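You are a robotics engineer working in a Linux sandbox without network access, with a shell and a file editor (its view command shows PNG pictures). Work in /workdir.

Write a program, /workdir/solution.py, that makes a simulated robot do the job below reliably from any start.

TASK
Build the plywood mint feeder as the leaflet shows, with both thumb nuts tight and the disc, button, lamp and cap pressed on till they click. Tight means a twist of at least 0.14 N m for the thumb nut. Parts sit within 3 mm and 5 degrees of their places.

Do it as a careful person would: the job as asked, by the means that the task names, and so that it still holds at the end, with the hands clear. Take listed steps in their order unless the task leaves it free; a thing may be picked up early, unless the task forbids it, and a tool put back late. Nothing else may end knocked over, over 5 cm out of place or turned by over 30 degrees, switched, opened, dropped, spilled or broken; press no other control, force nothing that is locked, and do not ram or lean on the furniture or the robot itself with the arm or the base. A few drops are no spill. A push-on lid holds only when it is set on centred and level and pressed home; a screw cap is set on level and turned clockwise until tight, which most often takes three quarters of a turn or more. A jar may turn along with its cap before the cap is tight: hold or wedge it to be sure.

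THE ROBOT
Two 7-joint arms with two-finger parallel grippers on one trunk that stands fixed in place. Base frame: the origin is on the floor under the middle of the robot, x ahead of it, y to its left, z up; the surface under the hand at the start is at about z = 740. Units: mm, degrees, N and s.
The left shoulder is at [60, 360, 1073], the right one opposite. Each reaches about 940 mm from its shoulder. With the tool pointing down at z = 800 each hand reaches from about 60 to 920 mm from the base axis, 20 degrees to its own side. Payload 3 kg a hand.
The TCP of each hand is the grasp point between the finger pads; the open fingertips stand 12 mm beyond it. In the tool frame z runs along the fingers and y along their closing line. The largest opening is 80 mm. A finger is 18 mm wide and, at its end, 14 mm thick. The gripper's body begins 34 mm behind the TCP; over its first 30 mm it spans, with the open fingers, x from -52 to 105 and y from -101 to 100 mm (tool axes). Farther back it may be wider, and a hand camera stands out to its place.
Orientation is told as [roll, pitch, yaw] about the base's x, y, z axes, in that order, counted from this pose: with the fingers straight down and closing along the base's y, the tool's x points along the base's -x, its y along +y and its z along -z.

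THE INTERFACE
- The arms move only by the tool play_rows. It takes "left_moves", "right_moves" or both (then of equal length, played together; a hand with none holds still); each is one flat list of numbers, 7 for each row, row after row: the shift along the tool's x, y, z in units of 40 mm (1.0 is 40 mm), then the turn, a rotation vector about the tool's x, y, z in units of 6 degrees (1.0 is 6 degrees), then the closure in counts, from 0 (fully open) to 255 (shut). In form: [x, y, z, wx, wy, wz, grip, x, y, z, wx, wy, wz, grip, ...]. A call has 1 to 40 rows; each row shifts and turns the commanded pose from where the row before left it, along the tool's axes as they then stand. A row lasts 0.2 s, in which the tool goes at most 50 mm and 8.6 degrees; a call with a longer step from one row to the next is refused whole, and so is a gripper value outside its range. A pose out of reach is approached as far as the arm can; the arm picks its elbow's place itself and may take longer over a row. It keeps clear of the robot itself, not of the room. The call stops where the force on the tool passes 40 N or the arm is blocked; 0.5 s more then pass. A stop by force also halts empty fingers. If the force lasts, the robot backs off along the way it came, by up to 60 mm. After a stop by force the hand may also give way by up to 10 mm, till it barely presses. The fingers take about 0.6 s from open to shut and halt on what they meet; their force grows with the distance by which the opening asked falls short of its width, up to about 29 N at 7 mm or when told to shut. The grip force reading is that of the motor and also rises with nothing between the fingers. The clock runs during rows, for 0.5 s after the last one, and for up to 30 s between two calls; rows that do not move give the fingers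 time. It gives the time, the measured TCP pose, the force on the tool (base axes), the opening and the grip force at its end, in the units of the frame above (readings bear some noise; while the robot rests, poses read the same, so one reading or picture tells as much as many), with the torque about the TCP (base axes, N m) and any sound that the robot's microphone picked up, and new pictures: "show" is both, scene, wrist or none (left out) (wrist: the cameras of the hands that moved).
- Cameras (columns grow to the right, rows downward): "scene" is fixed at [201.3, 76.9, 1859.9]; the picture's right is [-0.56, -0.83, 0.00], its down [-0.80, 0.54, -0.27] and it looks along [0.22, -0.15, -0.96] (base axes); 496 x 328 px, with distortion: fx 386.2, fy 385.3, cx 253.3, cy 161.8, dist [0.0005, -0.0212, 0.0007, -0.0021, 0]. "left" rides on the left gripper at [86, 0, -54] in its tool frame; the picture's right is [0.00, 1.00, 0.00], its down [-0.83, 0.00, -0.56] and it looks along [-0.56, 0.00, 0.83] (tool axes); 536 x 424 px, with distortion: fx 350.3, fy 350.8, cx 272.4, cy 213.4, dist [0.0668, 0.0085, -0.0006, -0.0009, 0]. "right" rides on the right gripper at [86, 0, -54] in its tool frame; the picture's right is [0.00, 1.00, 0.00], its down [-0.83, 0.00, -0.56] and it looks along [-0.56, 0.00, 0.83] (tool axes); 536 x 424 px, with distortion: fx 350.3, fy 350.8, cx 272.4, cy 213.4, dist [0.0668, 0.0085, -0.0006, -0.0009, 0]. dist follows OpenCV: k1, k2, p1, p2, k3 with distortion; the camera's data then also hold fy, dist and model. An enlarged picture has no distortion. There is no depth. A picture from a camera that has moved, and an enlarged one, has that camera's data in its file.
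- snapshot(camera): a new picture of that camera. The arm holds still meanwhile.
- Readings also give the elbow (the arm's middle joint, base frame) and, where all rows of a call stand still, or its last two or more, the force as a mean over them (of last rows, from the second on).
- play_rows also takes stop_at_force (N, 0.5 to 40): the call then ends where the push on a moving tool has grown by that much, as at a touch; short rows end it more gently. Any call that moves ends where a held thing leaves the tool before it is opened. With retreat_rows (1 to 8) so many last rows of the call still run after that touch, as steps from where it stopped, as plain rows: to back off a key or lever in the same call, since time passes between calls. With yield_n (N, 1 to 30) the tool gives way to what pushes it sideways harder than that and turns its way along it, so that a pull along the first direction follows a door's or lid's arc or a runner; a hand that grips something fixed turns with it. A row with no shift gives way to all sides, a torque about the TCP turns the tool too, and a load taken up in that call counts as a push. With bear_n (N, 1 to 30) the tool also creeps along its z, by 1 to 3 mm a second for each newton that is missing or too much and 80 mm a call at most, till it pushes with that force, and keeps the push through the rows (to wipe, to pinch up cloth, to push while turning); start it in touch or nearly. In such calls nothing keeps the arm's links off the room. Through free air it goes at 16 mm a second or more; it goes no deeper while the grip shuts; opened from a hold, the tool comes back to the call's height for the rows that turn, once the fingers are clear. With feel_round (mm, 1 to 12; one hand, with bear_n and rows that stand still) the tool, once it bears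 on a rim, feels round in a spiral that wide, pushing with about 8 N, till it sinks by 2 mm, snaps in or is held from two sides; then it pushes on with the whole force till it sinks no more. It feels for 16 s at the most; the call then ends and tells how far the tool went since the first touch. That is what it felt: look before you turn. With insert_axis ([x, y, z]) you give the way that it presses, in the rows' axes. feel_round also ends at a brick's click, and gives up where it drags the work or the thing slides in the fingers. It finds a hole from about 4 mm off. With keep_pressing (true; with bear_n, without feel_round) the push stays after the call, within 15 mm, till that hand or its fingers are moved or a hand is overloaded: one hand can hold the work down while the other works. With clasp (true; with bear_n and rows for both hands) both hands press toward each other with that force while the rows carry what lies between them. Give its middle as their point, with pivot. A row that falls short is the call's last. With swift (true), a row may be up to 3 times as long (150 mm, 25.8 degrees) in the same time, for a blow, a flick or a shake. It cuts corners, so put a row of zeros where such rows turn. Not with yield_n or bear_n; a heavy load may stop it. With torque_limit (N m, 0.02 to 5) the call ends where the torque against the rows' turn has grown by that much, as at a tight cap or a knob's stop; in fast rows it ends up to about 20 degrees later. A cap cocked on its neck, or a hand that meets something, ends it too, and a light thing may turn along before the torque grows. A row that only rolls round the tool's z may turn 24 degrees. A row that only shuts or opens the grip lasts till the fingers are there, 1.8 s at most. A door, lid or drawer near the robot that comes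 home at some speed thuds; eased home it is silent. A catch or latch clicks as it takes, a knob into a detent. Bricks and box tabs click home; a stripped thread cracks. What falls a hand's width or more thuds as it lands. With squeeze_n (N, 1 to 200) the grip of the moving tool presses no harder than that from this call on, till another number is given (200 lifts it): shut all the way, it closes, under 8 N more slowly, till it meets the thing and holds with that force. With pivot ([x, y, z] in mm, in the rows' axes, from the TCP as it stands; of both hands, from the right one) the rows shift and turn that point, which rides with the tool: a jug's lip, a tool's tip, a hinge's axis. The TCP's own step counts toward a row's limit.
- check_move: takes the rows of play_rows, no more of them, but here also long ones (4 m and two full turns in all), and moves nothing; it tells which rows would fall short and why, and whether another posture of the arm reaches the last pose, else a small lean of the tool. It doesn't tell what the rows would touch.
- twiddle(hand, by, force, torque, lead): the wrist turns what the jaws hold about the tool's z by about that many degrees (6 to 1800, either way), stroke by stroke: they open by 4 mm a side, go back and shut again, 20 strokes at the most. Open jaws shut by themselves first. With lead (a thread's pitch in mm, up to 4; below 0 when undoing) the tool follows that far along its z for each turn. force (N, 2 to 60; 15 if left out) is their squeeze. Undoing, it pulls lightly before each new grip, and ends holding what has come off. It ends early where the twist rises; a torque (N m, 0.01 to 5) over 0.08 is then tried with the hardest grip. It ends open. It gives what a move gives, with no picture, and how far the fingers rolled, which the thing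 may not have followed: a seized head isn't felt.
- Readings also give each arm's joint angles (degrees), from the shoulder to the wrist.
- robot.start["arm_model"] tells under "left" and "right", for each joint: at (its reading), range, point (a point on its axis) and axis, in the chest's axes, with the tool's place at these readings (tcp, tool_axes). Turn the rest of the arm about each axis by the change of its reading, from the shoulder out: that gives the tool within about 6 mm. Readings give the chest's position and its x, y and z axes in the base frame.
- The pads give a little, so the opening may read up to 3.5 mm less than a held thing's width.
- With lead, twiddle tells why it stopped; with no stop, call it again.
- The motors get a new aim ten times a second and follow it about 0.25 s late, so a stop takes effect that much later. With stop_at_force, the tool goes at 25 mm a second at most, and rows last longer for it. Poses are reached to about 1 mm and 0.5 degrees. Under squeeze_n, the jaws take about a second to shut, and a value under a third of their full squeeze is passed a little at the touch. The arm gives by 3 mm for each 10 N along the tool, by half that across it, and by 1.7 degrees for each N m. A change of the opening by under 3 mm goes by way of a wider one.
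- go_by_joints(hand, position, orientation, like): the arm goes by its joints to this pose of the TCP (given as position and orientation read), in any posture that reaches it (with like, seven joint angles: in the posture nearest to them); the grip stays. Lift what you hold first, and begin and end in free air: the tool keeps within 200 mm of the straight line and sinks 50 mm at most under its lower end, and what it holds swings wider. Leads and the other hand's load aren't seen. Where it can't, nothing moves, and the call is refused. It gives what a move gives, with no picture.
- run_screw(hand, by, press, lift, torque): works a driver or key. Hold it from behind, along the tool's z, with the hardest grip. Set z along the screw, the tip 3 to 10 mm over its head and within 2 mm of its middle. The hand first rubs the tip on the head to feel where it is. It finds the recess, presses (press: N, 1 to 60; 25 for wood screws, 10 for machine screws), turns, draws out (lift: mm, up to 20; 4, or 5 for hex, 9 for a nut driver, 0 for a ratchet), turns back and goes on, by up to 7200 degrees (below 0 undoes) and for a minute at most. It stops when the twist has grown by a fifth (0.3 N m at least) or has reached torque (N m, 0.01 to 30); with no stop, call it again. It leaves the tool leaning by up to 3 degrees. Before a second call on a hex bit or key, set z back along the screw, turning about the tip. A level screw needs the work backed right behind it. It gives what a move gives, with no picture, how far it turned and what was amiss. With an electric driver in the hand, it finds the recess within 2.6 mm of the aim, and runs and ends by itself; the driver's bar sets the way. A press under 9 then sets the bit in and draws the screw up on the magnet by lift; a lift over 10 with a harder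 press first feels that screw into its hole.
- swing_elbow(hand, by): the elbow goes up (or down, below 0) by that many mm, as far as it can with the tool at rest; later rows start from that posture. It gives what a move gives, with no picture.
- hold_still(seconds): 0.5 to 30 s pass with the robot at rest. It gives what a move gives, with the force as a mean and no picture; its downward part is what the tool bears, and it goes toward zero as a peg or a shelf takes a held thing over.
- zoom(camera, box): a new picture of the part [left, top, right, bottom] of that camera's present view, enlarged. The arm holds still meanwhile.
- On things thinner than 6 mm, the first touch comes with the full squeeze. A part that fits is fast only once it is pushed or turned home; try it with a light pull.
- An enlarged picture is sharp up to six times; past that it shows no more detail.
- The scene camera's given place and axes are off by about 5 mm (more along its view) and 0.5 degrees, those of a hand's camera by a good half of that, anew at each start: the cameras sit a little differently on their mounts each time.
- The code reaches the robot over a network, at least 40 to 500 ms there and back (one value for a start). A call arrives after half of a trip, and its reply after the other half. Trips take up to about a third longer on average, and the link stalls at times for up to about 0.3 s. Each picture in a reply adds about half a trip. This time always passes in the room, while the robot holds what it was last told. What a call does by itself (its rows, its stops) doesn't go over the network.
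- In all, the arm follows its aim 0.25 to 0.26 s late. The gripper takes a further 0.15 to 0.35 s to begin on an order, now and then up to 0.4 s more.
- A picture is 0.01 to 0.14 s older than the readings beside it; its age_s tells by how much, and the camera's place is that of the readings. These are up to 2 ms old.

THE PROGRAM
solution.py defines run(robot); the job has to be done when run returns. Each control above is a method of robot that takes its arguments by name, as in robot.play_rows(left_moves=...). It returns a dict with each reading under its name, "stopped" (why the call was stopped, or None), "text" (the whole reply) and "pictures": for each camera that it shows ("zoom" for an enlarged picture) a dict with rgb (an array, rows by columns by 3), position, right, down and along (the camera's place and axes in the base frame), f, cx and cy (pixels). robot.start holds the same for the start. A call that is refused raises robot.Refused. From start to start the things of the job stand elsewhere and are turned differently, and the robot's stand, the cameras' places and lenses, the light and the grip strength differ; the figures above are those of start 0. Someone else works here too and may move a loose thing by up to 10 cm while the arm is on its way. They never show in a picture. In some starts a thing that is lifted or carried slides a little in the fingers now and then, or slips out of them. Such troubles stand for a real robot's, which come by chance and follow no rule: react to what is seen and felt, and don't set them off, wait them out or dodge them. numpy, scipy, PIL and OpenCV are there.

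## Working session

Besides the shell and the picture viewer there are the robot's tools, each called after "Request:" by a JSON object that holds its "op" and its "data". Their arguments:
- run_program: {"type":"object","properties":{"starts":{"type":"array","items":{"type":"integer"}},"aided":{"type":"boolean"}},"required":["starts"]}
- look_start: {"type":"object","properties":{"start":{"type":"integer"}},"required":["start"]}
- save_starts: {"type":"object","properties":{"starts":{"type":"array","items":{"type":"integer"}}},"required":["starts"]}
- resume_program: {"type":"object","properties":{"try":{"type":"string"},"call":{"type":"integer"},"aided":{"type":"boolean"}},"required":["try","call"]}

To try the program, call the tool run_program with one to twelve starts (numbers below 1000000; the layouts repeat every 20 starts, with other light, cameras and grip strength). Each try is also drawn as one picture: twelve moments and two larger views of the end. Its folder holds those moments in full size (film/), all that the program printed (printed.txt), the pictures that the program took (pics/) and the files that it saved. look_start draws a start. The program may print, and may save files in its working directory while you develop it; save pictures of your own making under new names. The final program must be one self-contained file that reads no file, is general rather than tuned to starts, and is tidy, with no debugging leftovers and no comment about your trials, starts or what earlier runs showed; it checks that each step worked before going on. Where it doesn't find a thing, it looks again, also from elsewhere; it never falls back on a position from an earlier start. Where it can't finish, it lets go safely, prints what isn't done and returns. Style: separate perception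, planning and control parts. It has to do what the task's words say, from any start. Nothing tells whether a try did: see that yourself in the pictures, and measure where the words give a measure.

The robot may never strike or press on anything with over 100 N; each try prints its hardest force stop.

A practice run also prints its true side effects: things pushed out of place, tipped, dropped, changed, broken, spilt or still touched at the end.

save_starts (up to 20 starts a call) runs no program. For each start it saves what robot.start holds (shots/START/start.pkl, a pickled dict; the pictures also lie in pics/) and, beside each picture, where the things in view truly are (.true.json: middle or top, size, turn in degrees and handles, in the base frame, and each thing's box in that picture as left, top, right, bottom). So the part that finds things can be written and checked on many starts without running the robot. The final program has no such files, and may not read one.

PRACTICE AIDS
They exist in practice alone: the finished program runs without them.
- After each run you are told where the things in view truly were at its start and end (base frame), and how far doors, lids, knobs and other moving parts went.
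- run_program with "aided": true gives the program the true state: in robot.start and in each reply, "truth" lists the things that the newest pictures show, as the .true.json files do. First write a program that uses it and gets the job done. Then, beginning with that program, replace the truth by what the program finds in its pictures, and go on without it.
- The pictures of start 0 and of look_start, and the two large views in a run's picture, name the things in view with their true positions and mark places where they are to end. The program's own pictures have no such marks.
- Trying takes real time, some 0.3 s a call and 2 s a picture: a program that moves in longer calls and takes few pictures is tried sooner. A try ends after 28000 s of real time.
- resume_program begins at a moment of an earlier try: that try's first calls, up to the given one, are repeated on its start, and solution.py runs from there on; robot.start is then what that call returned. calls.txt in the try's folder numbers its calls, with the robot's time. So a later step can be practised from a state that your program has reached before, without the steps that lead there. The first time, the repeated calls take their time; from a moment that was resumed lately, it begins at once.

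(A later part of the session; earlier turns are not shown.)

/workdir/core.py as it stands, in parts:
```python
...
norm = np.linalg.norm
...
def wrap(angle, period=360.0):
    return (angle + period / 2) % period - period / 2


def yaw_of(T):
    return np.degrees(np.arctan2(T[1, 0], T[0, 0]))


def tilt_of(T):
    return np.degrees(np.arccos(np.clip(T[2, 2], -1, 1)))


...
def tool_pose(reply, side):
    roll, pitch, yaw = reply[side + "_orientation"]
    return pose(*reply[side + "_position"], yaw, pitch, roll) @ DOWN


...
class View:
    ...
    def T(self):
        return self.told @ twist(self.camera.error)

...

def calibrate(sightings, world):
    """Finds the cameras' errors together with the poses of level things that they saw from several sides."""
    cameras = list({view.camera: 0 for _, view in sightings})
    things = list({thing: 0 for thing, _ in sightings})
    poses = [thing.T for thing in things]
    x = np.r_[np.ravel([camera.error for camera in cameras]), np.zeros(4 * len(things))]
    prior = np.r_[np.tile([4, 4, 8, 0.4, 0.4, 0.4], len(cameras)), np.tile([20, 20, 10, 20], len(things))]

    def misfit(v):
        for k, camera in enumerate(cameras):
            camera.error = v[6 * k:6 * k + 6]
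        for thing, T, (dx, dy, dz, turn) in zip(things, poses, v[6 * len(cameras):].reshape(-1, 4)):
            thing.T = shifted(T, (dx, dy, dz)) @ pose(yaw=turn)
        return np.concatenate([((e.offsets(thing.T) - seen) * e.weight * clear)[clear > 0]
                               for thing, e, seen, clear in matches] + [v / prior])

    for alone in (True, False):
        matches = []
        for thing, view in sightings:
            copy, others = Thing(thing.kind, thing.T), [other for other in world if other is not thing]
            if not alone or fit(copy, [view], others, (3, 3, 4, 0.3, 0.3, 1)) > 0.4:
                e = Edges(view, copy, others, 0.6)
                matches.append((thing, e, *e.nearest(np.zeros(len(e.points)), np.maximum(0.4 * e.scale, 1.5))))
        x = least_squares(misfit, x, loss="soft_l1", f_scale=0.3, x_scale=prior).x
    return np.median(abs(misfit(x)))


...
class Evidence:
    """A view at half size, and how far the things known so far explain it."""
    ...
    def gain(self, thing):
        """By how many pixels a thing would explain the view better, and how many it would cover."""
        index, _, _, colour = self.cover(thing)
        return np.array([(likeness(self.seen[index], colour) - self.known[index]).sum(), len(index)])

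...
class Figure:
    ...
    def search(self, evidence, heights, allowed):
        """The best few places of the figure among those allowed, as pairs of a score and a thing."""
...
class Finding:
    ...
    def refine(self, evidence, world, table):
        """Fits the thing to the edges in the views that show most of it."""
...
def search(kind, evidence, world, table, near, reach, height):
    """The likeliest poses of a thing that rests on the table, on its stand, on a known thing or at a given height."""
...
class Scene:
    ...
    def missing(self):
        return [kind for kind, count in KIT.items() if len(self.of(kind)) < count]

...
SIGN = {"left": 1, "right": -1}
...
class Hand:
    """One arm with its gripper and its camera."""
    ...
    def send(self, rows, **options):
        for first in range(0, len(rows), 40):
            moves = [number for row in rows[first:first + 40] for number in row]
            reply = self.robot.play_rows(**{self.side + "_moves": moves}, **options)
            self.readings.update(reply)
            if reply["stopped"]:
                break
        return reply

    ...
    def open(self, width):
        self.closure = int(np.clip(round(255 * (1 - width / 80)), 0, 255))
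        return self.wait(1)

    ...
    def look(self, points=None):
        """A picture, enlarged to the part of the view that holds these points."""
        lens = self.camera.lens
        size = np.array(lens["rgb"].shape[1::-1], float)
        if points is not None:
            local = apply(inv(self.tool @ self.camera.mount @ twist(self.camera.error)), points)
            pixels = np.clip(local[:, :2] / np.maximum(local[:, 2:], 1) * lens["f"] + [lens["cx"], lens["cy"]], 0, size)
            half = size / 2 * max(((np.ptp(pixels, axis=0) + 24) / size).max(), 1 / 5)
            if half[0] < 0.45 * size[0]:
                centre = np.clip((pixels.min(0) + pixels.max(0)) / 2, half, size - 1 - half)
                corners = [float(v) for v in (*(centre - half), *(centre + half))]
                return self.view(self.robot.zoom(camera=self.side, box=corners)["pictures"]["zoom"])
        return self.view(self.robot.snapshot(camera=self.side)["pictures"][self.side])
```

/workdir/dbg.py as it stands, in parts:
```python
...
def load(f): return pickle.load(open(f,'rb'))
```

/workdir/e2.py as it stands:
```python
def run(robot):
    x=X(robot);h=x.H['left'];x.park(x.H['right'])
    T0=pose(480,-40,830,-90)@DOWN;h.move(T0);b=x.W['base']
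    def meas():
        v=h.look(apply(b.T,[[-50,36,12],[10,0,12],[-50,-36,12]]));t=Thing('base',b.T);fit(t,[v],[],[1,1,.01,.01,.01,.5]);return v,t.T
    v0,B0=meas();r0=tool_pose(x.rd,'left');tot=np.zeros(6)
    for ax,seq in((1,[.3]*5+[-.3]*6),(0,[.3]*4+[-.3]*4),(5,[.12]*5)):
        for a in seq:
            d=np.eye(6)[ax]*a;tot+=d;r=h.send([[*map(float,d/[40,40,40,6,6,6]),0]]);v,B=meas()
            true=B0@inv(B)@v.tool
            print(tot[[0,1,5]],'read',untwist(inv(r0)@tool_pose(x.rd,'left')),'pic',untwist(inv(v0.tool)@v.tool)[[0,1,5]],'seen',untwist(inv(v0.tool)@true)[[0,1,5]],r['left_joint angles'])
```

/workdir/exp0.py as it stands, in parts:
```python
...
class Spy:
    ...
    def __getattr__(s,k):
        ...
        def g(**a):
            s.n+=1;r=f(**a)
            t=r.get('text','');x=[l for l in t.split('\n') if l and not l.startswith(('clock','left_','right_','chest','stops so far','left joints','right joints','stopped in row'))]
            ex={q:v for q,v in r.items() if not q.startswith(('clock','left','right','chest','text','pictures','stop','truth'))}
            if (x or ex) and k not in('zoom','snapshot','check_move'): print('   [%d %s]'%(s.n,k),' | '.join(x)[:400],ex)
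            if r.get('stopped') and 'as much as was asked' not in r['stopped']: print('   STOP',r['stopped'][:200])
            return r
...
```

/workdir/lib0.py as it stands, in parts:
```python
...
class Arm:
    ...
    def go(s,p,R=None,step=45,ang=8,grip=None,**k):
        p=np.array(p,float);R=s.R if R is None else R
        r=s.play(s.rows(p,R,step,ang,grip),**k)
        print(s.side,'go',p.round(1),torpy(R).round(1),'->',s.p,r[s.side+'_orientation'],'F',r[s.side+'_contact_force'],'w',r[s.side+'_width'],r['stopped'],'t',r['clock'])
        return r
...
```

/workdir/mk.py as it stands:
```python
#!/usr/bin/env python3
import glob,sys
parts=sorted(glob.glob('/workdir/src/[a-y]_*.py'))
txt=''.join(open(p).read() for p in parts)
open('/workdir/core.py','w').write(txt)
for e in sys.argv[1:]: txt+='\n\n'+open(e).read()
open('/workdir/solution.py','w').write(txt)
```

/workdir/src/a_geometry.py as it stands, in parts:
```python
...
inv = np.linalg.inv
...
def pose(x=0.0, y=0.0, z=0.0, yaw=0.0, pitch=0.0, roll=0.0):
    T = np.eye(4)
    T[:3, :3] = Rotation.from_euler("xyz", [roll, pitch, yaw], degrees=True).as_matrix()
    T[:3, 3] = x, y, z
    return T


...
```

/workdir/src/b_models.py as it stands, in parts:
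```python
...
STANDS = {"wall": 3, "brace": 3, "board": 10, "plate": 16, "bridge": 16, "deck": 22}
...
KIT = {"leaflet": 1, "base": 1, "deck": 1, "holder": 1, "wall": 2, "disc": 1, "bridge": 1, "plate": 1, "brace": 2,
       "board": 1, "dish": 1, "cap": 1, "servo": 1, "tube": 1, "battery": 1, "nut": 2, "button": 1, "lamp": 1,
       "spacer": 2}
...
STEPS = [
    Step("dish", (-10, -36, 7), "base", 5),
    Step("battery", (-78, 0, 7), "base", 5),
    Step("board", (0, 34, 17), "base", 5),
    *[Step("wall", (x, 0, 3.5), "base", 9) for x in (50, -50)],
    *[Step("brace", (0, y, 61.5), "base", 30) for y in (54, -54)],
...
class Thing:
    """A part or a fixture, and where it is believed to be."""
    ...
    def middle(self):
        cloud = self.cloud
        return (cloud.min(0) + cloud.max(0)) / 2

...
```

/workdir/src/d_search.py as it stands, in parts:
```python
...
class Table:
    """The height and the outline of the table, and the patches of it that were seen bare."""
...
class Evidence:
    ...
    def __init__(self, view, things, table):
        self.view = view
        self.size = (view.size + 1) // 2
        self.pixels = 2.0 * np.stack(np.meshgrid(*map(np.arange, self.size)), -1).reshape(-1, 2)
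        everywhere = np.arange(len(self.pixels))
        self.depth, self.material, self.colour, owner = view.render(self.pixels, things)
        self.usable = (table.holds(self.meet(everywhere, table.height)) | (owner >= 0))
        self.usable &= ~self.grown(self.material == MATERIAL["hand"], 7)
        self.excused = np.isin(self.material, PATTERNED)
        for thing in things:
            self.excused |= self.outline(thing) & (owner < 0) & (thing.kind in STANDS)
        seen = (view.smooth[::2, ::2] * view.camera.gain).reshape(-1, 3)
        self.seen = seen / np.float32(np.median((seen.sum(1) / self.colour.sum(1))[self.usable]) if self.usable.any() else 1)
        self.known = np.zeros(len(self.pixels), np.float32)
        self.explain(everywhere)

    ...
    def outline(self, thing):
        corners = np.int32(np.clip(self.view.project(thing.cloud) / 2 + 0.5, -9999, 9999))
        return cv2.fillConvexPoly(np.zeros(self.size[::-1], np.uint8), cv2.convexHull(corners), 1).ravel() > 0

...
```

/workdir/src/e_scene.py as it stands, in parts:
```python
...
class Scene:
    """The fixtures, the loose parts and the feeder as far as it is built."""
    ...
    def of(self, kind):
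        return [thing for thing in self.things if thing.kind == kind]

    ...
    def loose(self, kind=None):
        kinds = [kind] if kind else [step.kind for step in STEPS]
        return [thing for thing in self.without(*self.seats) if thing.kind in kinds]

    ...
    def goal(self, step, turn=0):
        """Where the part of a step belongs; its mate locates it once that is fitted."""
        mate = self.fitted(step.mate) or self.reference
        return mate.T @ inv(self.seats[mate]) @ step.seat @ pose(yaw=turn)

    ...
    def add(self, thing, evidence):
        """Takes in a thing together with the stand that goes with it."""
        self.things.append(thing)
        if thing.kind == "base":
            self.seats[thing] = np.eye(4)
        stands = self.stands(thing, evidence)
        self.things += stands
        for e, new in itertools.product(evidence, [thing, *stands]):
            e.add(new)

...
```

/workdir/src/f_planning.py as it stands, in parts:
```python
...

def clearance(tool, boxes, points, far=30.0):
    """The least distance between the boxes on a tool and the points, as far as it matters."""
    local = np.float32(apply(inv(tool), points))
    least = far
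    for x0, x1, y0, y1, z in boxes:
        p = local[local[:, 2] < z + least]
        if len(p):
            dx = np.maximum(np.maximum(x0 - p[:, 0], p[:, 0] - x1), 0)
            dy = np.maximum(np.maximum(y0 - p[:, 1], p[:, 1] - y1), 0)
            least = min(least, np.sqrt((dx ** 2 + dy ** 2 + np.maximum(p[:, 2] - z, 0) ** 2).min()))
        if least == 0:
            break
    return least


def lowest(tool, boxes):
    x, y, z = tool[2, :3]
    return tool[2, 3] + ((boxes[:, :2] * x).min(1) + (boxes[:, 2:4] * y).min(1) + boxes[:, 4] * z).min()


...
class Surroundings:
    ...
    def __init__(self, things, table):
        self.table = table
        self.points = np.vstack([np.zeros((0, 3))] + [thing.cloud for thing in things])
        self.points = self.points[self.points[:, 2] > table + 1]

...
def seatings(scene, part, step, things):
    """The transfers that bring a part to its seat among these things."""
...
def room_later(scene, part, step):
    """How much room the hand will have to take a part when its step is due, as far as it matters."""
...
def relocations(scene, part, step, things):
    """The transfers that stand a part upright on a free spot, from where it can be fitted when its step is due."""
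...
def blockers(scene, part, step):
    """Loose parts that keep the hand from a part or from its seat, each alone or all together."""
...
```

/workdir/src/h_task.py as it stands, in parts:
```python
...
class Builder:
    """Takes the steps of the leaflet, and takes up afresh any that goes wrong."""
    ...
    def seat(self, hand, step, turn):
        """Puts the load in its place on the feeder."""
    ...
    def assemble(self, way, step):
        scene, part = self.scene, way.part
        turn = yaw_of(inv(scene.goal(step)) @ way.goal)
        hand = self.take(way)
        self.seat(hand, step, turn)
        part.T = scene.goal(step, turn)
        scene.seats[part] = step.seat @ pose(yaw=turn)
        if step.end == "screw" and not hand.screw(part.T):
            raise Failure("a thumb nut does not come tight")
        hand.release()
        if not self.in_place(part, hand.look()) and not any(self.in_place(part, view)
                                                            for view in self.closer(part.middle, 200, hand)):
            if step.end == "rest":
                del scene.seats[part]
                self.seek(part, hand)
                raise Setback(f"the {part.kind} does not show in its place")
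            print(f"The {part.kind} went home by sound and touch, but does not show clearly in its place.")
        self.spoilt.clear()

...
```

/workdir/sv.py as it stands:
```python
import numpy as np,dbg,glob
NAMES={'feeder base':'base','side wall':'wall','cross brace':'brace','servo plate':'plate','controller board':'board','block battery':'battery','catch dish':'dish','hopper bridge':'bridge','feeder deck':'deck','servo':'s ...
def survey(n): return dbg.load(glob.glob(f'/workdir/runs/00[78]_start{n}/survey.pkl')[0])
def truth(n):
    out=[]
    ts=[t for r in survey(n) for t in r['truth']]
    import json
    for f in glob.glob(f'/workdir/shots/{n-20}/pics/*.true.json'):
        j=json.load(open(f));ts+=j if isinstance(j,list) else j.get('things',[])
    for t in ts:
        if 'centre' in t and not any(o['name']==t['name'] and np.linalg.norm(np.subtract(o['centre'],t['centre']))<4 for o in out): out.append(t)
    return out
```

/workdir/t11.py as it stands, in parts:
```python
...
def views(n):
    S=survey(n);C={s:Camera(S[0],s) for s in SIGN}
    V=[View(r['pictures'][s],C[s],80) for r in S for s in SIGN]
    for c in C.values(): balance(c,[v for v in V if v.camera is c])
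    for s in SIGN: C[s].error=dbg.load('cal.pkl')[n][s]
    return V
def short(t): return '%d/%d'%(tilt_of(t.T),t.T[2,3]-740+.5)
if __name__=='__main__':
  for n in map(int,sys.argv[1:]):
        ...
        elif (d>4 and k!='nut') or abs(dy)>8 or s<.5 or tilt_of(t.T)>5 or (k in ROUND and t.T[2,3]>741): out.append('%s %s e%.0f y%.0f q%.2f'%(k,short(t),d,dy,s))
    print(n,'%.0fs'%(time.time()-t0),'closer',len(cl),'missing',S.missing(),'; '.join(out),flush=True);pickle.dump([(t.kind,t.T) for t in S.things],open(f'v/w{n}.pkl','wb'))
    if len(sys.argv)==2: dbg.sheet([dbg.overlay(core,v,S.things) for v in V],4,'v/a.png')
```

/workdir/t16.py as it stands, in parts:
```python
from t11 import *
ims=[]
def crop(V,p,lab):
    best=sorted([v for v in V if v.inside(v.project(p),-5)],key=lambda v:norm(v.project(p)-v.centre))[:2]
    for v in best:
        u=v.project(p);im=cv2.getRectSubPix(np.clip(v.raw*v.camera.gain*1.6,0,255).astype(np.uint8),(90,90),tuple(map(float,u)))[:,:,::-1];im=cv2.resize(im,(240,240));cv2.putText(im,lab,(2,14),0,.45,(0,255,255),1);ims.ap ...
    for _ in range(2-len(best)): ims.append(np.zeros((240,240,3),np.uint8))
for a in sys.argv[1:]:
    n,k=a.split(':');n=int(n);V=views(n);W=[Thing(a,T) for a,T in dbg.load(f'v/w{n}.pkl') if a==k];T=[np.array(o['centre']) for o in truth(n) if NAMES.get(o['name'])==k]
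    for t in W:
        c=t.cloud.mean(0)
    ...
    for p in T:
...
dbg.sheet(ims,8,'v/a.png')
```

```bash
cd /workdir; cat > dev.py <<'EOF'
# ---- development wrapper ----
import sys,os,time,pickle,traceback
np.set_printoptions(precision=2,suppress=True,linewidth=250)
_NAMES={'feeder base':'base','side wall':'wall','cross brace':'brace','servo plate':'plate','controller board':'board','block battery':'battery','catch dish':'dish','hopper bridge':'bridge','feeder deck':'deck','servo':'servo','spacer':'spacer','hopper tube':'tube','start button':'button','pilot lamp':'lamp','thumb nut':'nut','pocket disc':'disc','hopper cap':'cap','leaflet':'leaflet'}
class _D: n=0;depth=0;f=None;B=None;truth=[];t0=time.time();k=0;clock=0;cpu=0
def _log(*a):
    print('  '*_D.depth+' '.join(str(x) for x in a),file=_D.f,flush=True)
def _p(T): return '(%.1f %.1f %.1f y%.1f t%.1f)'%(*T[:3,3],yaw_of(T),tilt_of(T))
def _s(x):
    if isinstance(x,Thing): return x.kind+_p(x.T)
    if isinstance(x,Step): return 'step:'+x.kind
    if isinstance(x,Transfer): return 'way[%s %s w%.0f gap%.0f room%.1f c%.1f lean%.0f %s]'%(x.part.kind,x.side,x.grip.width,x.gap,x.room,x.cost,180-tilt_of(x.taken),_p(x.goal) if x.goal is not None else '')
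    if isinstance(x,Hand): return x.side
    if isinstance(x,View): return 'view%d'%getattr(x,'k',-1)
    if isinstance(x,np.ndarray): return _p(x) if x.shape==(4,4) else str(x) if x.size<7 else 'arr'
    if isinstance(x,(list,tuple)): return '['+','.join(map(_s,x[:4]))+('..%d'%len(x) if len(x)>4 else '')+']'
    if isinstance(x,(float,np.floating)): return '%.2f'%x
    if isinstance(x,(int,str,bool,np.bool_)) or x is None: return str(x)
    return type(x).__name__
def _true(t):
    c=[(norm(np.array(o['centre'])-t.middle),o) for o in _D.truth if _NAMES.get(o['name'])==t.kind and 'centre' in o]
    if not c: return ''
    d,o=min(c,key=lambda a:a[0]);return 'belief-truth %s yaw %.1f'%(t.middle-o['centre'],wrap(yaw_of(t.T)-o.get('yaw',0),180))
class _Spy:
    def __init__(s,r): s.r=r;s.start=r.start;s.Refused=r.Refused
    def __getattr__(s,k):
        f=getattr(s.r,k)
        def g(**a):
            _D.n+=1;r=f(**a)
            if r.get('truth'): _D.truth=r['truth']
            _D.clock=r.get('clock',_D.clock)
            x=[l for l in r.get('text','').split('\n') if l and not l.startswith(('clock','left_','right_','chest','stops so far','left joints','right joints','stopped in row'))]
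            if k in('zoom','snapshot'): return r
            o={q:v for q,v in a.items() if not q.endswith('_moves')};t=''
            for side in SIGN:
                if side+'_position' in r and (side+'_moves' in a or a.get('hand')==side):
                    t+=' %s%d %s F%s M%s w%.1f j7 %.0f'%(side[0].upper(),len(a.get(side+'_moves',[]))//7,np.array(r[side+'_position']),np.array(r[side+'_contact_force']),np.array(r[side+'_moment']),r[side+'_width'],r[side+'_joint angles'][6])
            st=r.get('stopped') or ''
            _log('#%d %.0fs %s'%(_D.n,_D.clock,k.replace('play_rows','')),t,o or '','TOUCH' if 'asked' in st else ('STOP '+st[:160]) if st else '',r.get('heard',''),' | '.join(l for l in x if 'truth' not in l and not l.startswith('stopped'))[:260])
            return r
        return g
def _trace(c,name,after=None):
    f=getattr(c,name) if c else globals()[name]
    def g(*a,**k):
        t=time.process_time();n=_D.n
        head='%s(%s)'%(name,', '.join([_s(x) for x in a[1 if c else 0:]]+[_s(x) for x in k.values()]))
        if after is None: _log('>',head)
        _D.depth+=1
        try: r=f(*a,**k)
        except Exception as e: _D.depth-=1;_log('!',name,type(e).__name__,e);raise
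        _D.depth-=1
        if after: _log('=',head,'->',_s(r),after(a,r),'cpu%.1f'%(time.process_time()-t))
        elif r is not None and not isinstance(r,Hand): _log('<',name,_s(r))
        return r
    setattr(c,name,g) if c else globals().__setitem__(name,g)
for _n in 'get_bearings survey find_feeder seek feasible take set_down relocate seat assemble let_go make_way carry_out withdraw closer'.split(): _trace(Builder,_n)
for _n in 'grasp insert screw release'.split(): _trace(Hand,_n)
for _n in 'sight sight_held sight_fitted'.split(): _trace(Scene,_n,lambda a,r:_p(a[1].T)+' '+_true(a[1]))
for _n in 'sight_feeder seek_feeder'.split(): _trace(Scene,_n,lambda a,r:_s(a[0].reference)+' '+_true(a[0].reference))
for _n in 'take_stock sketch'.split(): _trace(Scene,_n,lambda a,r:''.join('\n      %s %s'%(_s(t),_true(t)) for t in a[0].things)+'\n missing %s'%a[0].missing())
_trace(None,'find',lambda a,r:'%s match %.2f'%(_s(r.thing),r.match))
_trace(None,'calibrate',lambda a,r:str([h.camera.error for h in _D.B.hands.values()]))
for _n in 'seatings relocations blockers room_later'.split(): _trace(None,_n,lambda a,r:'')
_view=Hand.view
def _v(h,picture):
    v=_view(h,picture);_D.k+=1;v.k=_D.k;sc=_D.B.scene
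    pic=dict(picture);pic['rgb']=cv2.imencode('.png',np.asarray(picture['rgb']))[1]
    pickle.dump(dict(pic=pic,side=h.side,width=h.width,cam={s:dict(vars(o.camera),lens=None) for s,o in _D.B.hands.items()},things=[(t.kind,t.T,t in sc.seats) for t in sc.things] if sc else [],table=_D.B.table,truth=_D.truth,call=_D.n),open('v%03d.pkl'%_D.k,'wb'))
    return v
Hand.view=_v
_init=Builder.__init__
def _i(b,r): _init(b,r);_D.B=b
Builder.__init__=_i
_run=run
def run(robot):
    _D.f=open('log.txt','w');cv2.setNumThreads(1)
    try: _run(_Spy(robot))
    except Exception: traceback.print_exc(file=_D.f);_D.f.flush();print(traceback.format_exc()[-700:])
    print('calls',_D.n,'clock %.0f real %.0f cpu %.0f'%(_D.clock,time.time()-_D.t0,time.process_time()))
EOF
python3 mk.py dev.py; python3 -c "import solution"; python3 -m pyflakes core.py 2>&1 | head; cat o1.txt o2.txt
```

```text
python3.13: No module named pyflakes
20 61s closer 4 missing [] servo 0/0 e0 y2 q0.44; battery 0/0 e1 y-0 q0.35; button 0/0 e0 y0 q0.43; lamp 0/0 e-1 y0 q0.48
21 65s closer 5 missing ['button'] cap 0/0 e-1 y0 q0.45; servo 89/10 e3 y0 q0.78; nut 0/0 e-1 y0 q0.43; nut 0/0 e-1 y0 q0.47; lamp 0/0 e-1 y0 q0.43
22 52s closer 5 missing [] leaflet 0/0 e-1 y0 q0.49; brace 0/3 e1 y-0 q0.38; servo 0/0 e1 y-0 q0.49; battery 0/0 e2 y-0 q0.44; button 0/0 e1 y0 q0.46; spacer 90/6 e772 y0 q0.61; spacer 0/0 e1 y0 q0.44
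23 55s closer 1 missing [] nut 0/0 e176 y0 q0.45
30 66s closer 5 missing ['button', 'spacer'] brace 0/3 e0 y0 q0.49; brace 0/3 e0 y0 q0.30; lamp 0/0 e-1 y0 q0.43
31 52s closer 1 missing [] spacer 90/9 e539 y0 q0.39
32 52s closer 4 missing ['servo'] nut 0/0 e-1 y0 q0.44; spacer 89/9 e425 y0 q0.47; spacer 0/0 e1 y0 q0.48
33 57s closer 2 missing [] nut 0/0 e1 y0 q0.47; button 0/0 e1 y0 q0.50
```

```bash
cd /workdir; python3 t16.py 22:spacer 31:spacer 32:spacer 30:spacer 32:servo 21:button 30:button
```

```text
(no output)
```

View /workdir/v/a.png

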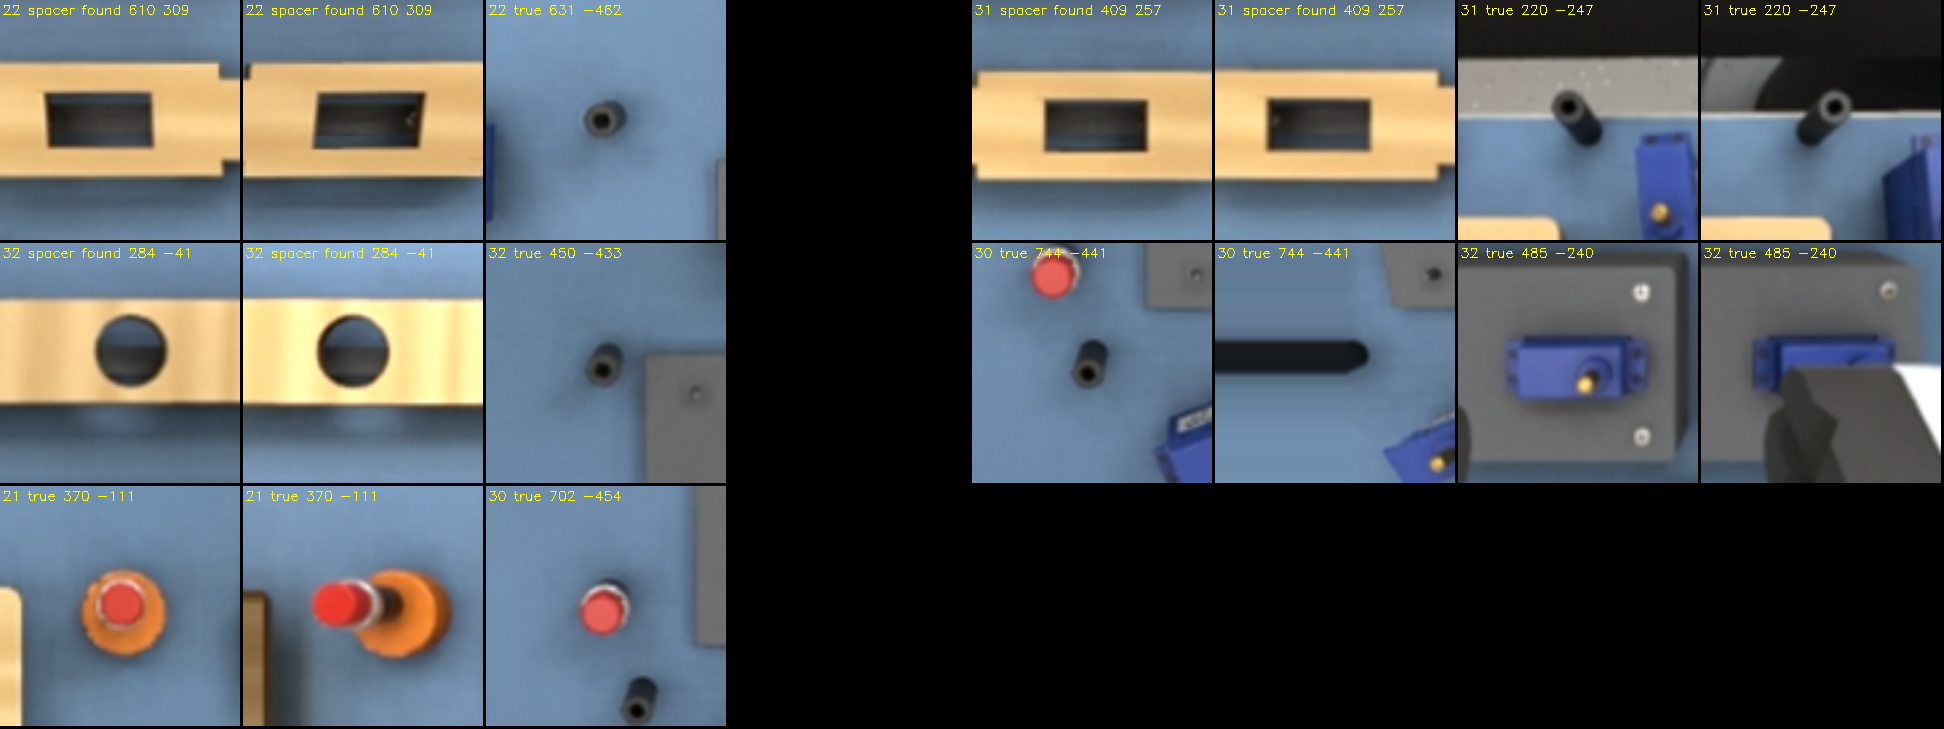

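```bash
cd /workdir; python3 - <<'EOF'
import re
p='src/d_search.py';s=open(p).read()
s=s.replace("""        for thing in things:
            self.excused |= self.outline(thing) & (owner < 0) & (thing.kind in STANDS)
""","""        for k, thing in enumerate(things):
            if thing.kind in STANDS:
                self.excused |= self.outline(thing) & (owner != k)
""")
open(p,'w').write(s)
p='src/e_scene.py';s=open(p).read()
s=s.replace("itertools.product(evidence, [thing, *stands])","itertools.product(evidence, [*stands, thing])")
open(p,'w').write(s)
EOF
python3 mk.py dev.py
cat > t19.py <<'EOF'
# offline planning on saved worlds
from t11 import *
def world(n):
    V=views(n);S=Scene(Table(V,740.));S.things=[Thing(k,T) for k,T in dbg.load(f'v/w{n}.pkl')];S.seats[S.of('base')[0]]=np.eye(4);return S
def d(w): return '%s c%.1f r%.1f l%.0f'%(w.side[0],w.cost,w.room,180-tilt_of(w.taken))
def reloc(S,w,out): out.append('RELOC %s %s->%s'%(w.part.kind,d(w),w.goal[:2,3].round()));w.part.T=pose(*w.goal[:2,3],740,yaw_of(w.goal))
if __name__=='__main__':
  for n in map(int,sys.argv[1:]):
    S=world(n);t0=time.time();out=[];ok=set()
    for step in STEPS:
      for tries in range(5):
        for later in {l.kind:l for l in STEPS[STEPS.index(step)+1:]}.values():
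            for part in set(S.loose(later.kind))-ok:
                room=room_later(S,part,later);ways=relocations(S,part,later,S.things) if room<AMPLE else []
                ways=[w for w in ways if w.room>room+.5]
                if ways: out.append('[%s] ahead %.1f'%(step.kind,room));reloc(S,ways[0],out)
                if room>=AMPLE: ok.add(part)
        parts=S.loose(step.kind)
        if not parts: out.append('NO '+step.kind);break
        ways=sorted([w for p in parts for w in seatings(S,p,step,S.things)],key=lambda w:w.cost)
        if ways:
            w=ways[0];turn=yaw_of(inv(S.goal(step))@w.goal);w.part.T=w.goal;S.seats[w.part]=step.seat@pose(yaw=turn)
            if w.cost>4.5 or n<0: out.append('%s %s'%(step.kind,d(w)))
            break
        done=False
        for part in parts:
            others=[] if not part.upright and relocations(S,part,step,S.things) else blockers(S,part,step)
            for moved in (*others,part):
                due=step if moved is part else next(l for l in STEPS if l.kind==moved.kind)
                ways=relocations(S,moved,due,S.things)
                if ways: out.append('[%s]'%step.kind);reloc(S,ways[0],out);done=True;break
            if done: break
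        if not done:
            out.append('FAIL '+step.kind);p=parts[0];p.T=S.goal(step);S.seats[p]=step.seat;break
    print(n,'%.0fs'%(time.time()-t0),'; '.join(out),flush=True)
EOF
sleep 200; cat o1.txt o2.txt; python3 t19.py 20 21
```

```text
20 61s closer 4 missing [] servo 0/0 e0 y2 q0.44; battery 0/0 e1 y-0 q0.35; button 0/0 e0 y0 q0.43; lamp 0/0 e-1 y0 q0.48
21 65s closer 5 missing ['button'] cap 0/0 e-1 y0 q0.45; servo 89/10 e3 y0 q0.78; nut 0/0 e-1 y0 q0.43; nut 0/0 e-1 y0 q0.47; lamp 0/0 e-1 y0 q0.43
22 52s closer 5 missing [] leaflet 0/0 e-1 y0 q0.49; brace 0/3 e1 y-0 q0.38; servo 0/0 e1 y-0 q0.49; battery 0/0 e2 y-0 q0.44; button 0/0 e1 y0 q0.46; spacer 90/6 e772 y0 q0.61; spacer 0/0 e1 y0 q0.44
23 55s closer 1 missing [] nut 0/0 e176 y0 q0.45
24 58s closer 4 missing [] nut 0/0 e-1 y0 q0.46; nut 0/0 e-1 y0 q0.29; spacer 0/0 e5 y0 q0.48; spacer 90/8 e683 y0 q0.40
25 58s closer 0 missing [] lamp 85/8 e-1 y0 q0.54
26 61s closer 3 missing ['cap'] button 0/0 e1 y0 q0.38; lamp 84/8 e-1 y0 q0.80; spacer 90/10 e407 y0 q0.44
27 67s closer 2 missing [] brace 0/3 e0 y0 q0.47; spacer 0/0 e1 y0 q0.49
30 66s closer 5 missing ['button', 'spacer'] brace 0/3 e0 y0 q0.49; brace 0/3 e0 y0 q0.30; lamp 0/0 e-1 y0 q0.43
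31 52s closer 1 missing [] spacer 90/9 e539 y0 q0.39
32 52s closer 4 missing ['servo'] nut 0/0 e-1 y0 q0.44; spacer 89/9 e425 y0 q0.47; spacer 0/0 e1 y0 q0.48
33 57s closer 2 missing [] nut 0/0 e1 y0 q0.47; button 0/0 e1 y0 q0.50
34 56s closer 3 missing ['cap'] brace 0/3 e1 y-0 q0.36; battery 0/0 e2 y2 q0.46; nut 90/10 e-1 y0 q0.51; button 0/0 e0 y0 q0.45
35 56s closer 0 missing [] button 0/4 e1 y0 q0.62
36 63s closer 1 missing [] button 0/0 e1 y0 q0.33
37 59s closer 2 missing ['servo'] button 0/0 e1 y0 q0.29
20 108s [dish] ahead 0.0; RELOC cap l c1.9 r8.0 l0->[660. 320.]
21 51s board l c6.4 r3.8 l15; [servo]; RELOC servo r c10.8 r8.0 l25->[ 480. -520.]; NO button
```

```bash
cd /workdir; sleep 60; cat o1.txt o2.txt | tail -n 12 | grep -E '^(28|29|38|39)'; python3 -m cProfile -s cumtime t19.py 20 | head -40
```

```text
28 95s closer 5 missing ['cap', 'nut'] button 0/0 e1 y0 q0.47; lamp 0/0 e1 y0 q0.39; spacer 90/7 e167 y0 q0.40
29 77s closer 2 missing ['leaflet', 'dish'] servo 89/10 e1 y0 q0.68; lamp 0/0 e1 y0 q0.47
38 84s closer 2 missing ['lamp'] button 0/0 e1 y0 q0.39; spacer 89/6 e291 y0 q0.51
39 87s closer 1 missing [] nut 0/7 e-1 y0 q0.78; lamp 0/0 e-1 y0 q0.46
20 48s [dish] ahead 0.0; RELOC cap l c1.9 r8.0 l0->[660. 320.]
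         5498688 function calls (5482310 primitive calls) in 50.851 seconds

   Ordered by: cumulative time

   ncalls  tottime  percall  cumtime  percall filename:lineno(function)
    513/1    0.015    0.000   50.862   50.862 {built-in method builtins.exec}
        1    0.005    0.005   50.861   50.861 t19.py:1(<module>)
      955    0.148    0.000   36.525    0.038 core.py:1401(takings)
       28    0.153    0.005   35.331    1.262 core.py:1418(transfers)
       25    0.002    0.000   34.536    1.381 core.py:1445(seatings)
     5685    0.113    0.000   31.993    0.006 core.py:1309(room)
     7423   27.036    0.004   31.839    0.004 core.py:1202(clearance)
     6589    2.858    0.000   14.001    0.002 core.py:1319(reach_cost)
       84    0.000    0.000   12.585    0.150 core.py:1462(any_takings)
    15055    3.147    0.000    9.926    0.001 core.py:1170(posture)
       20    0.001    0.000    8.297    0.415 core.py:1467(room_later)
        1    0.001    0.001    6.177    6.177 core.py:1494(relocations)
    12699    0.058    0.000    5.442    0.000 core.py:1323(<genexpr>)
   385227    2.424    0.000    5.026    0.000 _linalg.py:2623(norm)
       71    0.009    0.000    5.009    0.071 __init__.py:1(<module>)
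   301180    1.663    0.000    4.970    0.000 core.py:60(unit)
      101    0.006    0.000    4.579    0.045 {built-in method builtins.sorted}
     8709    3.786    0.000    3.788    0.000 core.py:50(apply)
   404992    2.330    0.000    2.330    0.000 {method 'reduce' of 'numpy.ufunc' objects}
    631/1    0.011    0.000    1.889    1.889 <frozen importlib._bootstrap>:1349(_find_and_load)
    629/1    0.007    0.000    1.889    1.889 <frozen importlib._bootstrap>:1304(_find_and_load_unlocked)
    602/1    0.006    0.000    1.888    1.888 <frozen importlib._bootstrap>:911(_load_unlocked)
    492/1    0.004    0.000    1.888    1.888 <frozen importlib._bootstrap_external>:1017(exec_module)
   1479/3    0.006    0.000    1.888    0.629 <frozen importlib._bootstrap>:480(_call_with_frames_removed)
        1    0.000    0.000    1.886    1.886 t11.py:1(<module>)
        2    0.002    0.001    1.821    0.911 core.py:1(<module>)
    72144    0.242    0.000    1.075    0.000 fromnumeric.py:2241(clip)
   499/98    0.003    0.000    1.014    0.010 {built-in method builtins.__import__}
  499/227    0.003    0.000    0.982    0.004 <frozen importlib._bootstrap>:1398(_handle_fromlist)
       18    0.046    0.003    0.942    0.052 core.py:1369(grips)
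        1    0.000    0.000    0.924    0.924 _optimize.py:1(<module>)
    79457    0.104    0.000    0.902    0.000 fromnumeric.py:51(_wrapfunc)
    91438    0.141    0.000    0.742    0.000 {method 'min' of 'numpy.ndarray' objects}
    88/56    0.000    0.000    0.732    0.013 <frozen importlib._bootstrap_external>:1323(exec_module)
```

```bash
cd /workdir; python3 - <<'EOF'
p='src/f_planning.py';s=open(p).read()
a=s.index("def clearance(");b=s.index("def lowest(")
s=s[:a]+'''def clearance(tool, boxes, points, far):
    """The least distance between the boxes on a tool and the points, as far as it matters."""
    to_tool = np.float32(inv(tool))
    x, y, z = to_tool[:3, :3] @ np.float32(points).T + to_tool[:3, 3:]
    near = (z < 12 + far) & (abs(y) < 101 + far) & (abs(x) < np.where(z < far - 43, 106, 21) + far)
    x, y, z = x[near], y[near], z[near]
    x0, x1, y0, y1, front = boxes.T[..., None]
    outside = np.maximum(x0 - x, x - x1), np.maximum(y0 - y, y - y1), z - front
    return float(np.sqrt(sum(np.maximum(d, 0) ** 2 for d in outside).min(initial=far ** 2)))


'''+s[b:]
s=s.replace("self.points = self.points[self.points[:, 2] > table + 1]","self.points = np.float32(self.points[self.points[:, 2] > table + 1])")
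open(p,'w').write(s)
EOF
python3 mk.py dev.py; (python3 t19.py 20 > p1.txt &) ; python3 t11.py 29; cat p1.txt
```

```text
base       [529.  27. 740.] 0/0 err 0 -0 0.89
deck       [ 435. -240.  762.] 0/22 err 0 0 0.85
deck riser [ 435. -240.  740.] 0/0 err -1 0 1.00
holder     [ 585. -215.  740.] 0/0 err -1 0 0.84
wall       [419. 224. 743.] 0/3 err 1 -0 0.75
wall       [419. 175. 743.] 0/3 err 1 -0 0.87
wall rack  [419. 199. 740.] 0/0 err -1 0 1.00
disc       [632. 212. 740.] 0/0 err -1 0 0.92
bridge     [382.  10. 756.] 0/16 err 0 0 0.90
plate riser [382.  10. 740.] 0/0 err -1 0 1.00
plate      [510. 355. 756.] 0/16 err 1 0 0.82
plate riser [510. 355. 740.] 0/0 err -1 0 1.00
brace      [432. 355. 743.] 0/3 err 0 0 0.85
brace      [388. 354. 743.] 0/3 err 1 -0 0.83
brace rack [409. 354. 740.] 0/0 err -1 0 1.00
board      [536. 194. 750.] 0/10 err 1 -0 0.73
board riser [536. 194. 740.] 0/0 err -1 0 1.00
cap        [ 680. -225.  740.] 0/0 err -1 0 0.90
servo      [ 556. -386.  750.] 89/10 err 1 0 0.68
tube       [649. -88. 740.] 0/0 err 1 0 0.84
battery    [711. 371. 753.] 90/13 err 6 0 0.31
nut        [ 455. -119.  740.] 0/0 err -1 0 0.60
nut        [ 722. -278.  740.] 0/0 err -1 0 0.63
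button     [ 384. -100.  740.] 0/0 err 1 0 0.50
spacer     [ 538. -158.  740.] 0/0 err 1 0 0.74
spacer     [425. -12. 740.] 0/0 err 1 0 0.78
29 46s closer 4 missing ['leaflet', 'dish', 'lamp'] 
20 15s [dish] ahead 0.0; RELOC cap l c1.9 r8.0 l0->[660. 320.]
```

View /workdir/v/a.png

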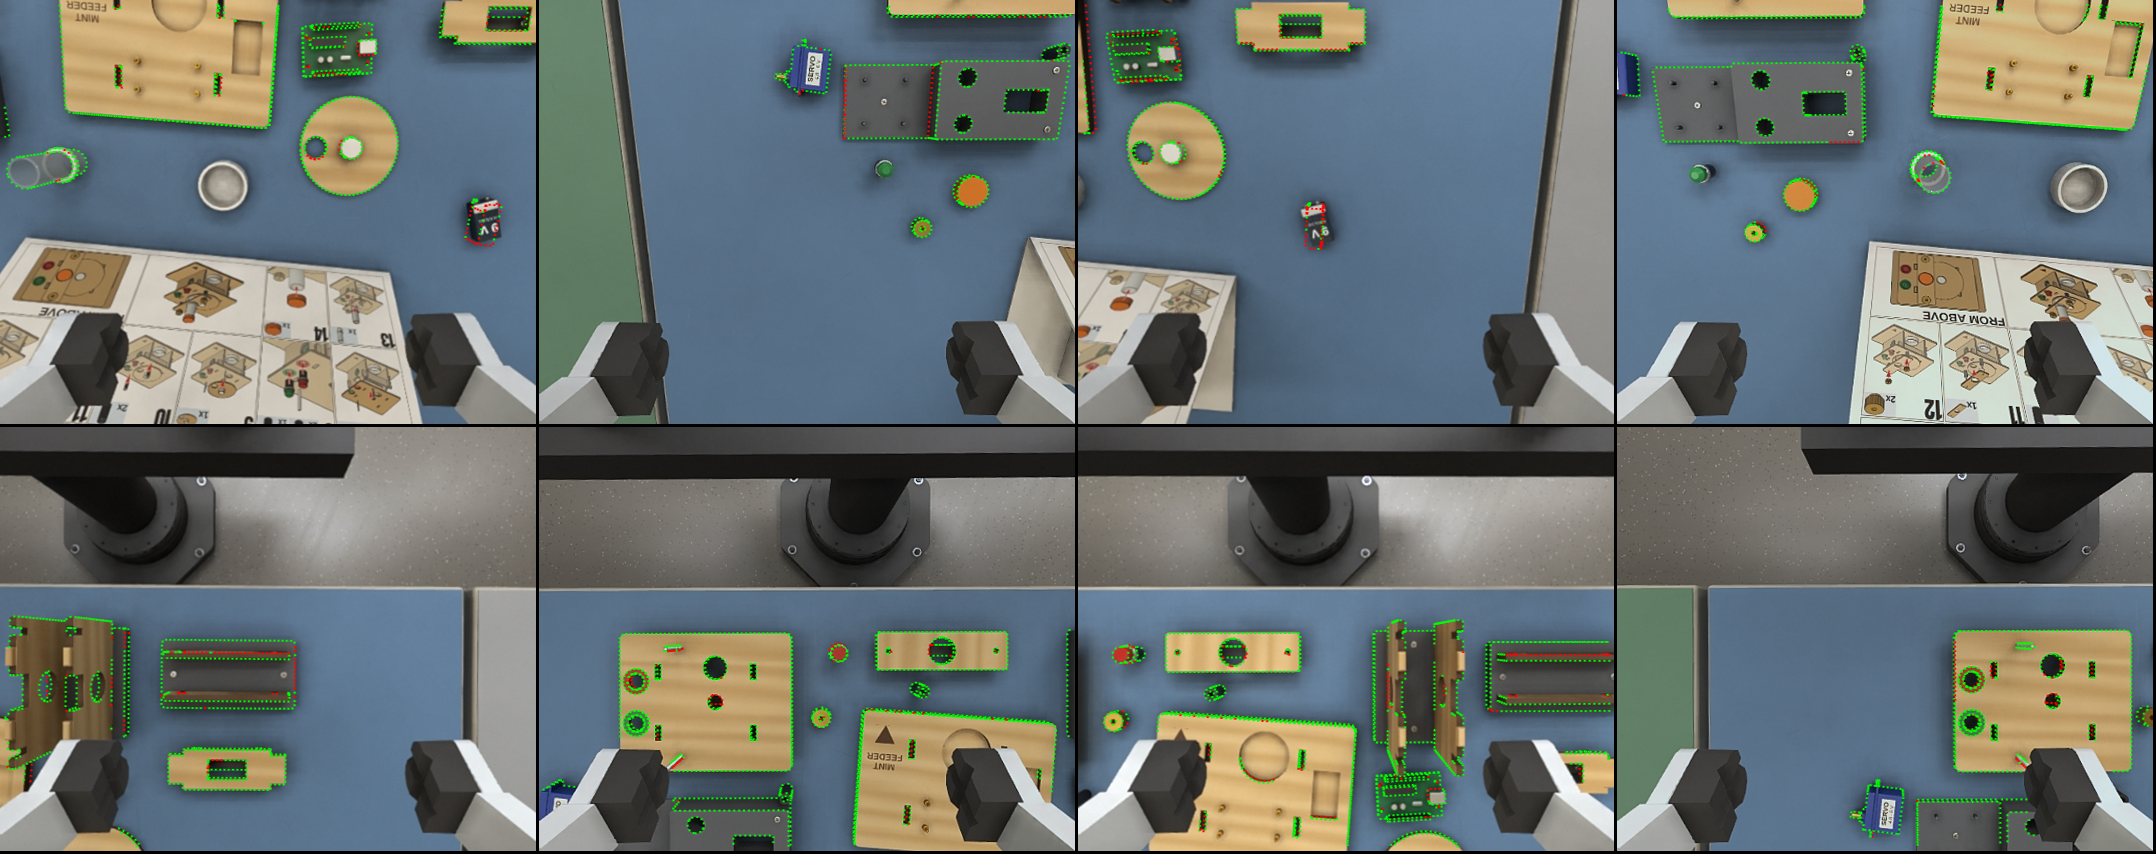

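```bash
cd /workdir; cat > t18.py <<'EOF'
from t11 import *
n=int(sys.argv[1]);V=views(n);tb=Table(V,740.);W0=[Thing(k,T) for k,T in dbg.load(f'v/w{n}.pkl')];T=truth(n);order=list(KIT)
for kind in sys.argv[2:]:
    W=[t for t in W0 if t.kind not in order or order.index(t.kind)<order.index(kind)] if kind!='leaflet' else []
    E=[Evidence(v,W,tb) for v in V]
    print(kind,[(np.round(o['centre']),o.get('yaw')) for o in T if NAMES.get(o['name'])==kind])
    for f in search(kind,E,W,tb,np.zeros(2),np.inf,None)[:8]:
        a='%s %s y%.0f s%.1f'%(f.thing.middle.round(),short(f.thing),yaw_of(f.thing.T),f.merit);f.refine(E,W,tb);g,c=sum(e.gain(f.thing) for e in E)
        print('  ',a,'->',f.thing.middle.round(),'y%.0f merit %.1f match %.2f gain %.0f/%.0f'%(yaw_of(f.thing.T),f.merit,f.match,g,c))
EOF
python3 t18.py 29 leaflet battery lamp button
```

```text
leaflet []
   [868.  47. 874.] 0/0 y7 s99.7 -> [871.  53. 874.] y5 merit 2.2 match 0.10 gain 10536/22311
   [943. -33. 874.] 0/0 y45 s56.2 -> [948. -29. 874.] y44 merit 0.9 match 0.05 gain 5772/11931
   [920. 116. 874.] 0/0 y-49 s47.0 -> [906. 121. 874.] y-49 merit 0.7 match 0.05 gain 4730/16147
battery [(array([710., 367., 749.]), -75.0)]
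   [712. 367. 748.] 0/0 y-75 s7.7 -> [711. 367. 748.] y-75 merit 6.6 match 0.61 gain 216/608
   [713. 362. 753.] 89/13 y106 s2.4 -> [712. 361. 753.] y-101 merit 0.2 match 0.19 gain 64/502
   [ 617. -207.  753.] 89/13 y180 s2.2 -> [ 617. -207.  753.] y-166 merit 0.1 match 0.11 gain 25/98
   [ 621. -236.  753.] 89/13 y-180 s1.9 -> [ 622. -236.  753.] y-177 merit 0.0 match 0.00 gain 30/216
   [ 621. -237.  753.] 89/13 y-180 s1.9 -> [ 622. -237.  753.] y3 merit 0.0 match 0.01 gain 30/218
   [ 618. -201.  753.] 89/13 y180 s1.7 -> [ 617. -201.  753.] y152 merit 0.1 match 0.17 gain 24/98
   [710. 360. 753.] 89/13 y97 s1.6 -> [710. 360. 753.] y-167 merit 0.3 match 0.23 gain 70/504
   [ 621. -226.  753.] 89/13 y0 s1.5 -> [ 622. -226.  753.] y-28 merit 0.1 match 0.16 gain 25/227
lamp [(array([ 654., -325.,  756.]), 163.0)]
   [ 654. -325.  756.] 0/0 y-44 s3.1 -> [ 654. -326.  756.] y-44 merit 3.2 match 0.47 gain 56/172
   [ 484. -163.  750.] 85/8 y-64 s1.0 -> [ 484. -163.  750.] y-64 merit 0.0 match 0.00 gain 11/39
   [ 450. -162.  750.] 85/8 y65 s0.8 -> [ 450. -162.  750.] y65 merit 0.0 match 0.06 gain 12/47
   [ 468. -160.  750.] 85/8 y93 s0.7 -> [ 468. -158.  750.] y93 merit 0.0 match 0.06 gain 5/77
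   [ 610. -224.  750.] 85/8 y-94 s0.5 -> [ 609. -224.  750.] y-94 merit 0.1 match 0.13 gain 6/23
   [674.  71. 756.] 0/0 y152 s0.5 -> [673.  72. 756.] y152 merit -0.0 match -0.06 gain -7/169
   [ 427. -163.  750.] 85/8 y44 s0.5 -> [ 427. -163.  750.] y44 merit 0.0 match 0.12 gain 8/55
   [858. 121. 756.] 0/0 y52 s0.1 -> [858. 124. 756.] y52 merit -0.0 match -0.10 gain -7/86
button [(array([ 384., -100.,  756.]), 31.0)]
   [ 384. -100.  756.] 0/0 y-46 s4.0 -> [ 384. -101.  756.] y-47 merit 2.4 match 0.51 gain 62/179
   [ 551. -163.  750.] 85/8 y68 s1.6 -> [ 548. -163.  750.] y68 merit 0.3 match 0.25 gain 32/190
   [ 465. -163.  750.] 85/8 y-65 s0.9 -> [ 465. -163.  750.] y-65 merit 0.0 match 0.09 gain 11/42
   [ 441. -165.  750.] 85/8 y-35 s0.7 -> [ 441. -165.  750.] y-35 merit 0.0 match 0.00 gain 11/46
   [ 472. -163.  750.] 85/8 y67 s0.6 -> [ 472. -163.  750.] y67 merit 0.0 match 0.05 gain 12/48
   [673.  82. 756.] 179/31 y143 s0.5 -> [673.  82. 756.] y143 merit 0.0 match 0.01 gain 9/181
   [ 417. -163.  750.] 85/8 y67 s0.5 -> [ 417. -162.  750.] y68 merit 0.0 match 0.09 gain 9/51
   [792. 180. 756.] 180/31 y141 s0.1 -> [792. 179. 756.] y141 merit -0.0 match -0.02 gain -3/211
```

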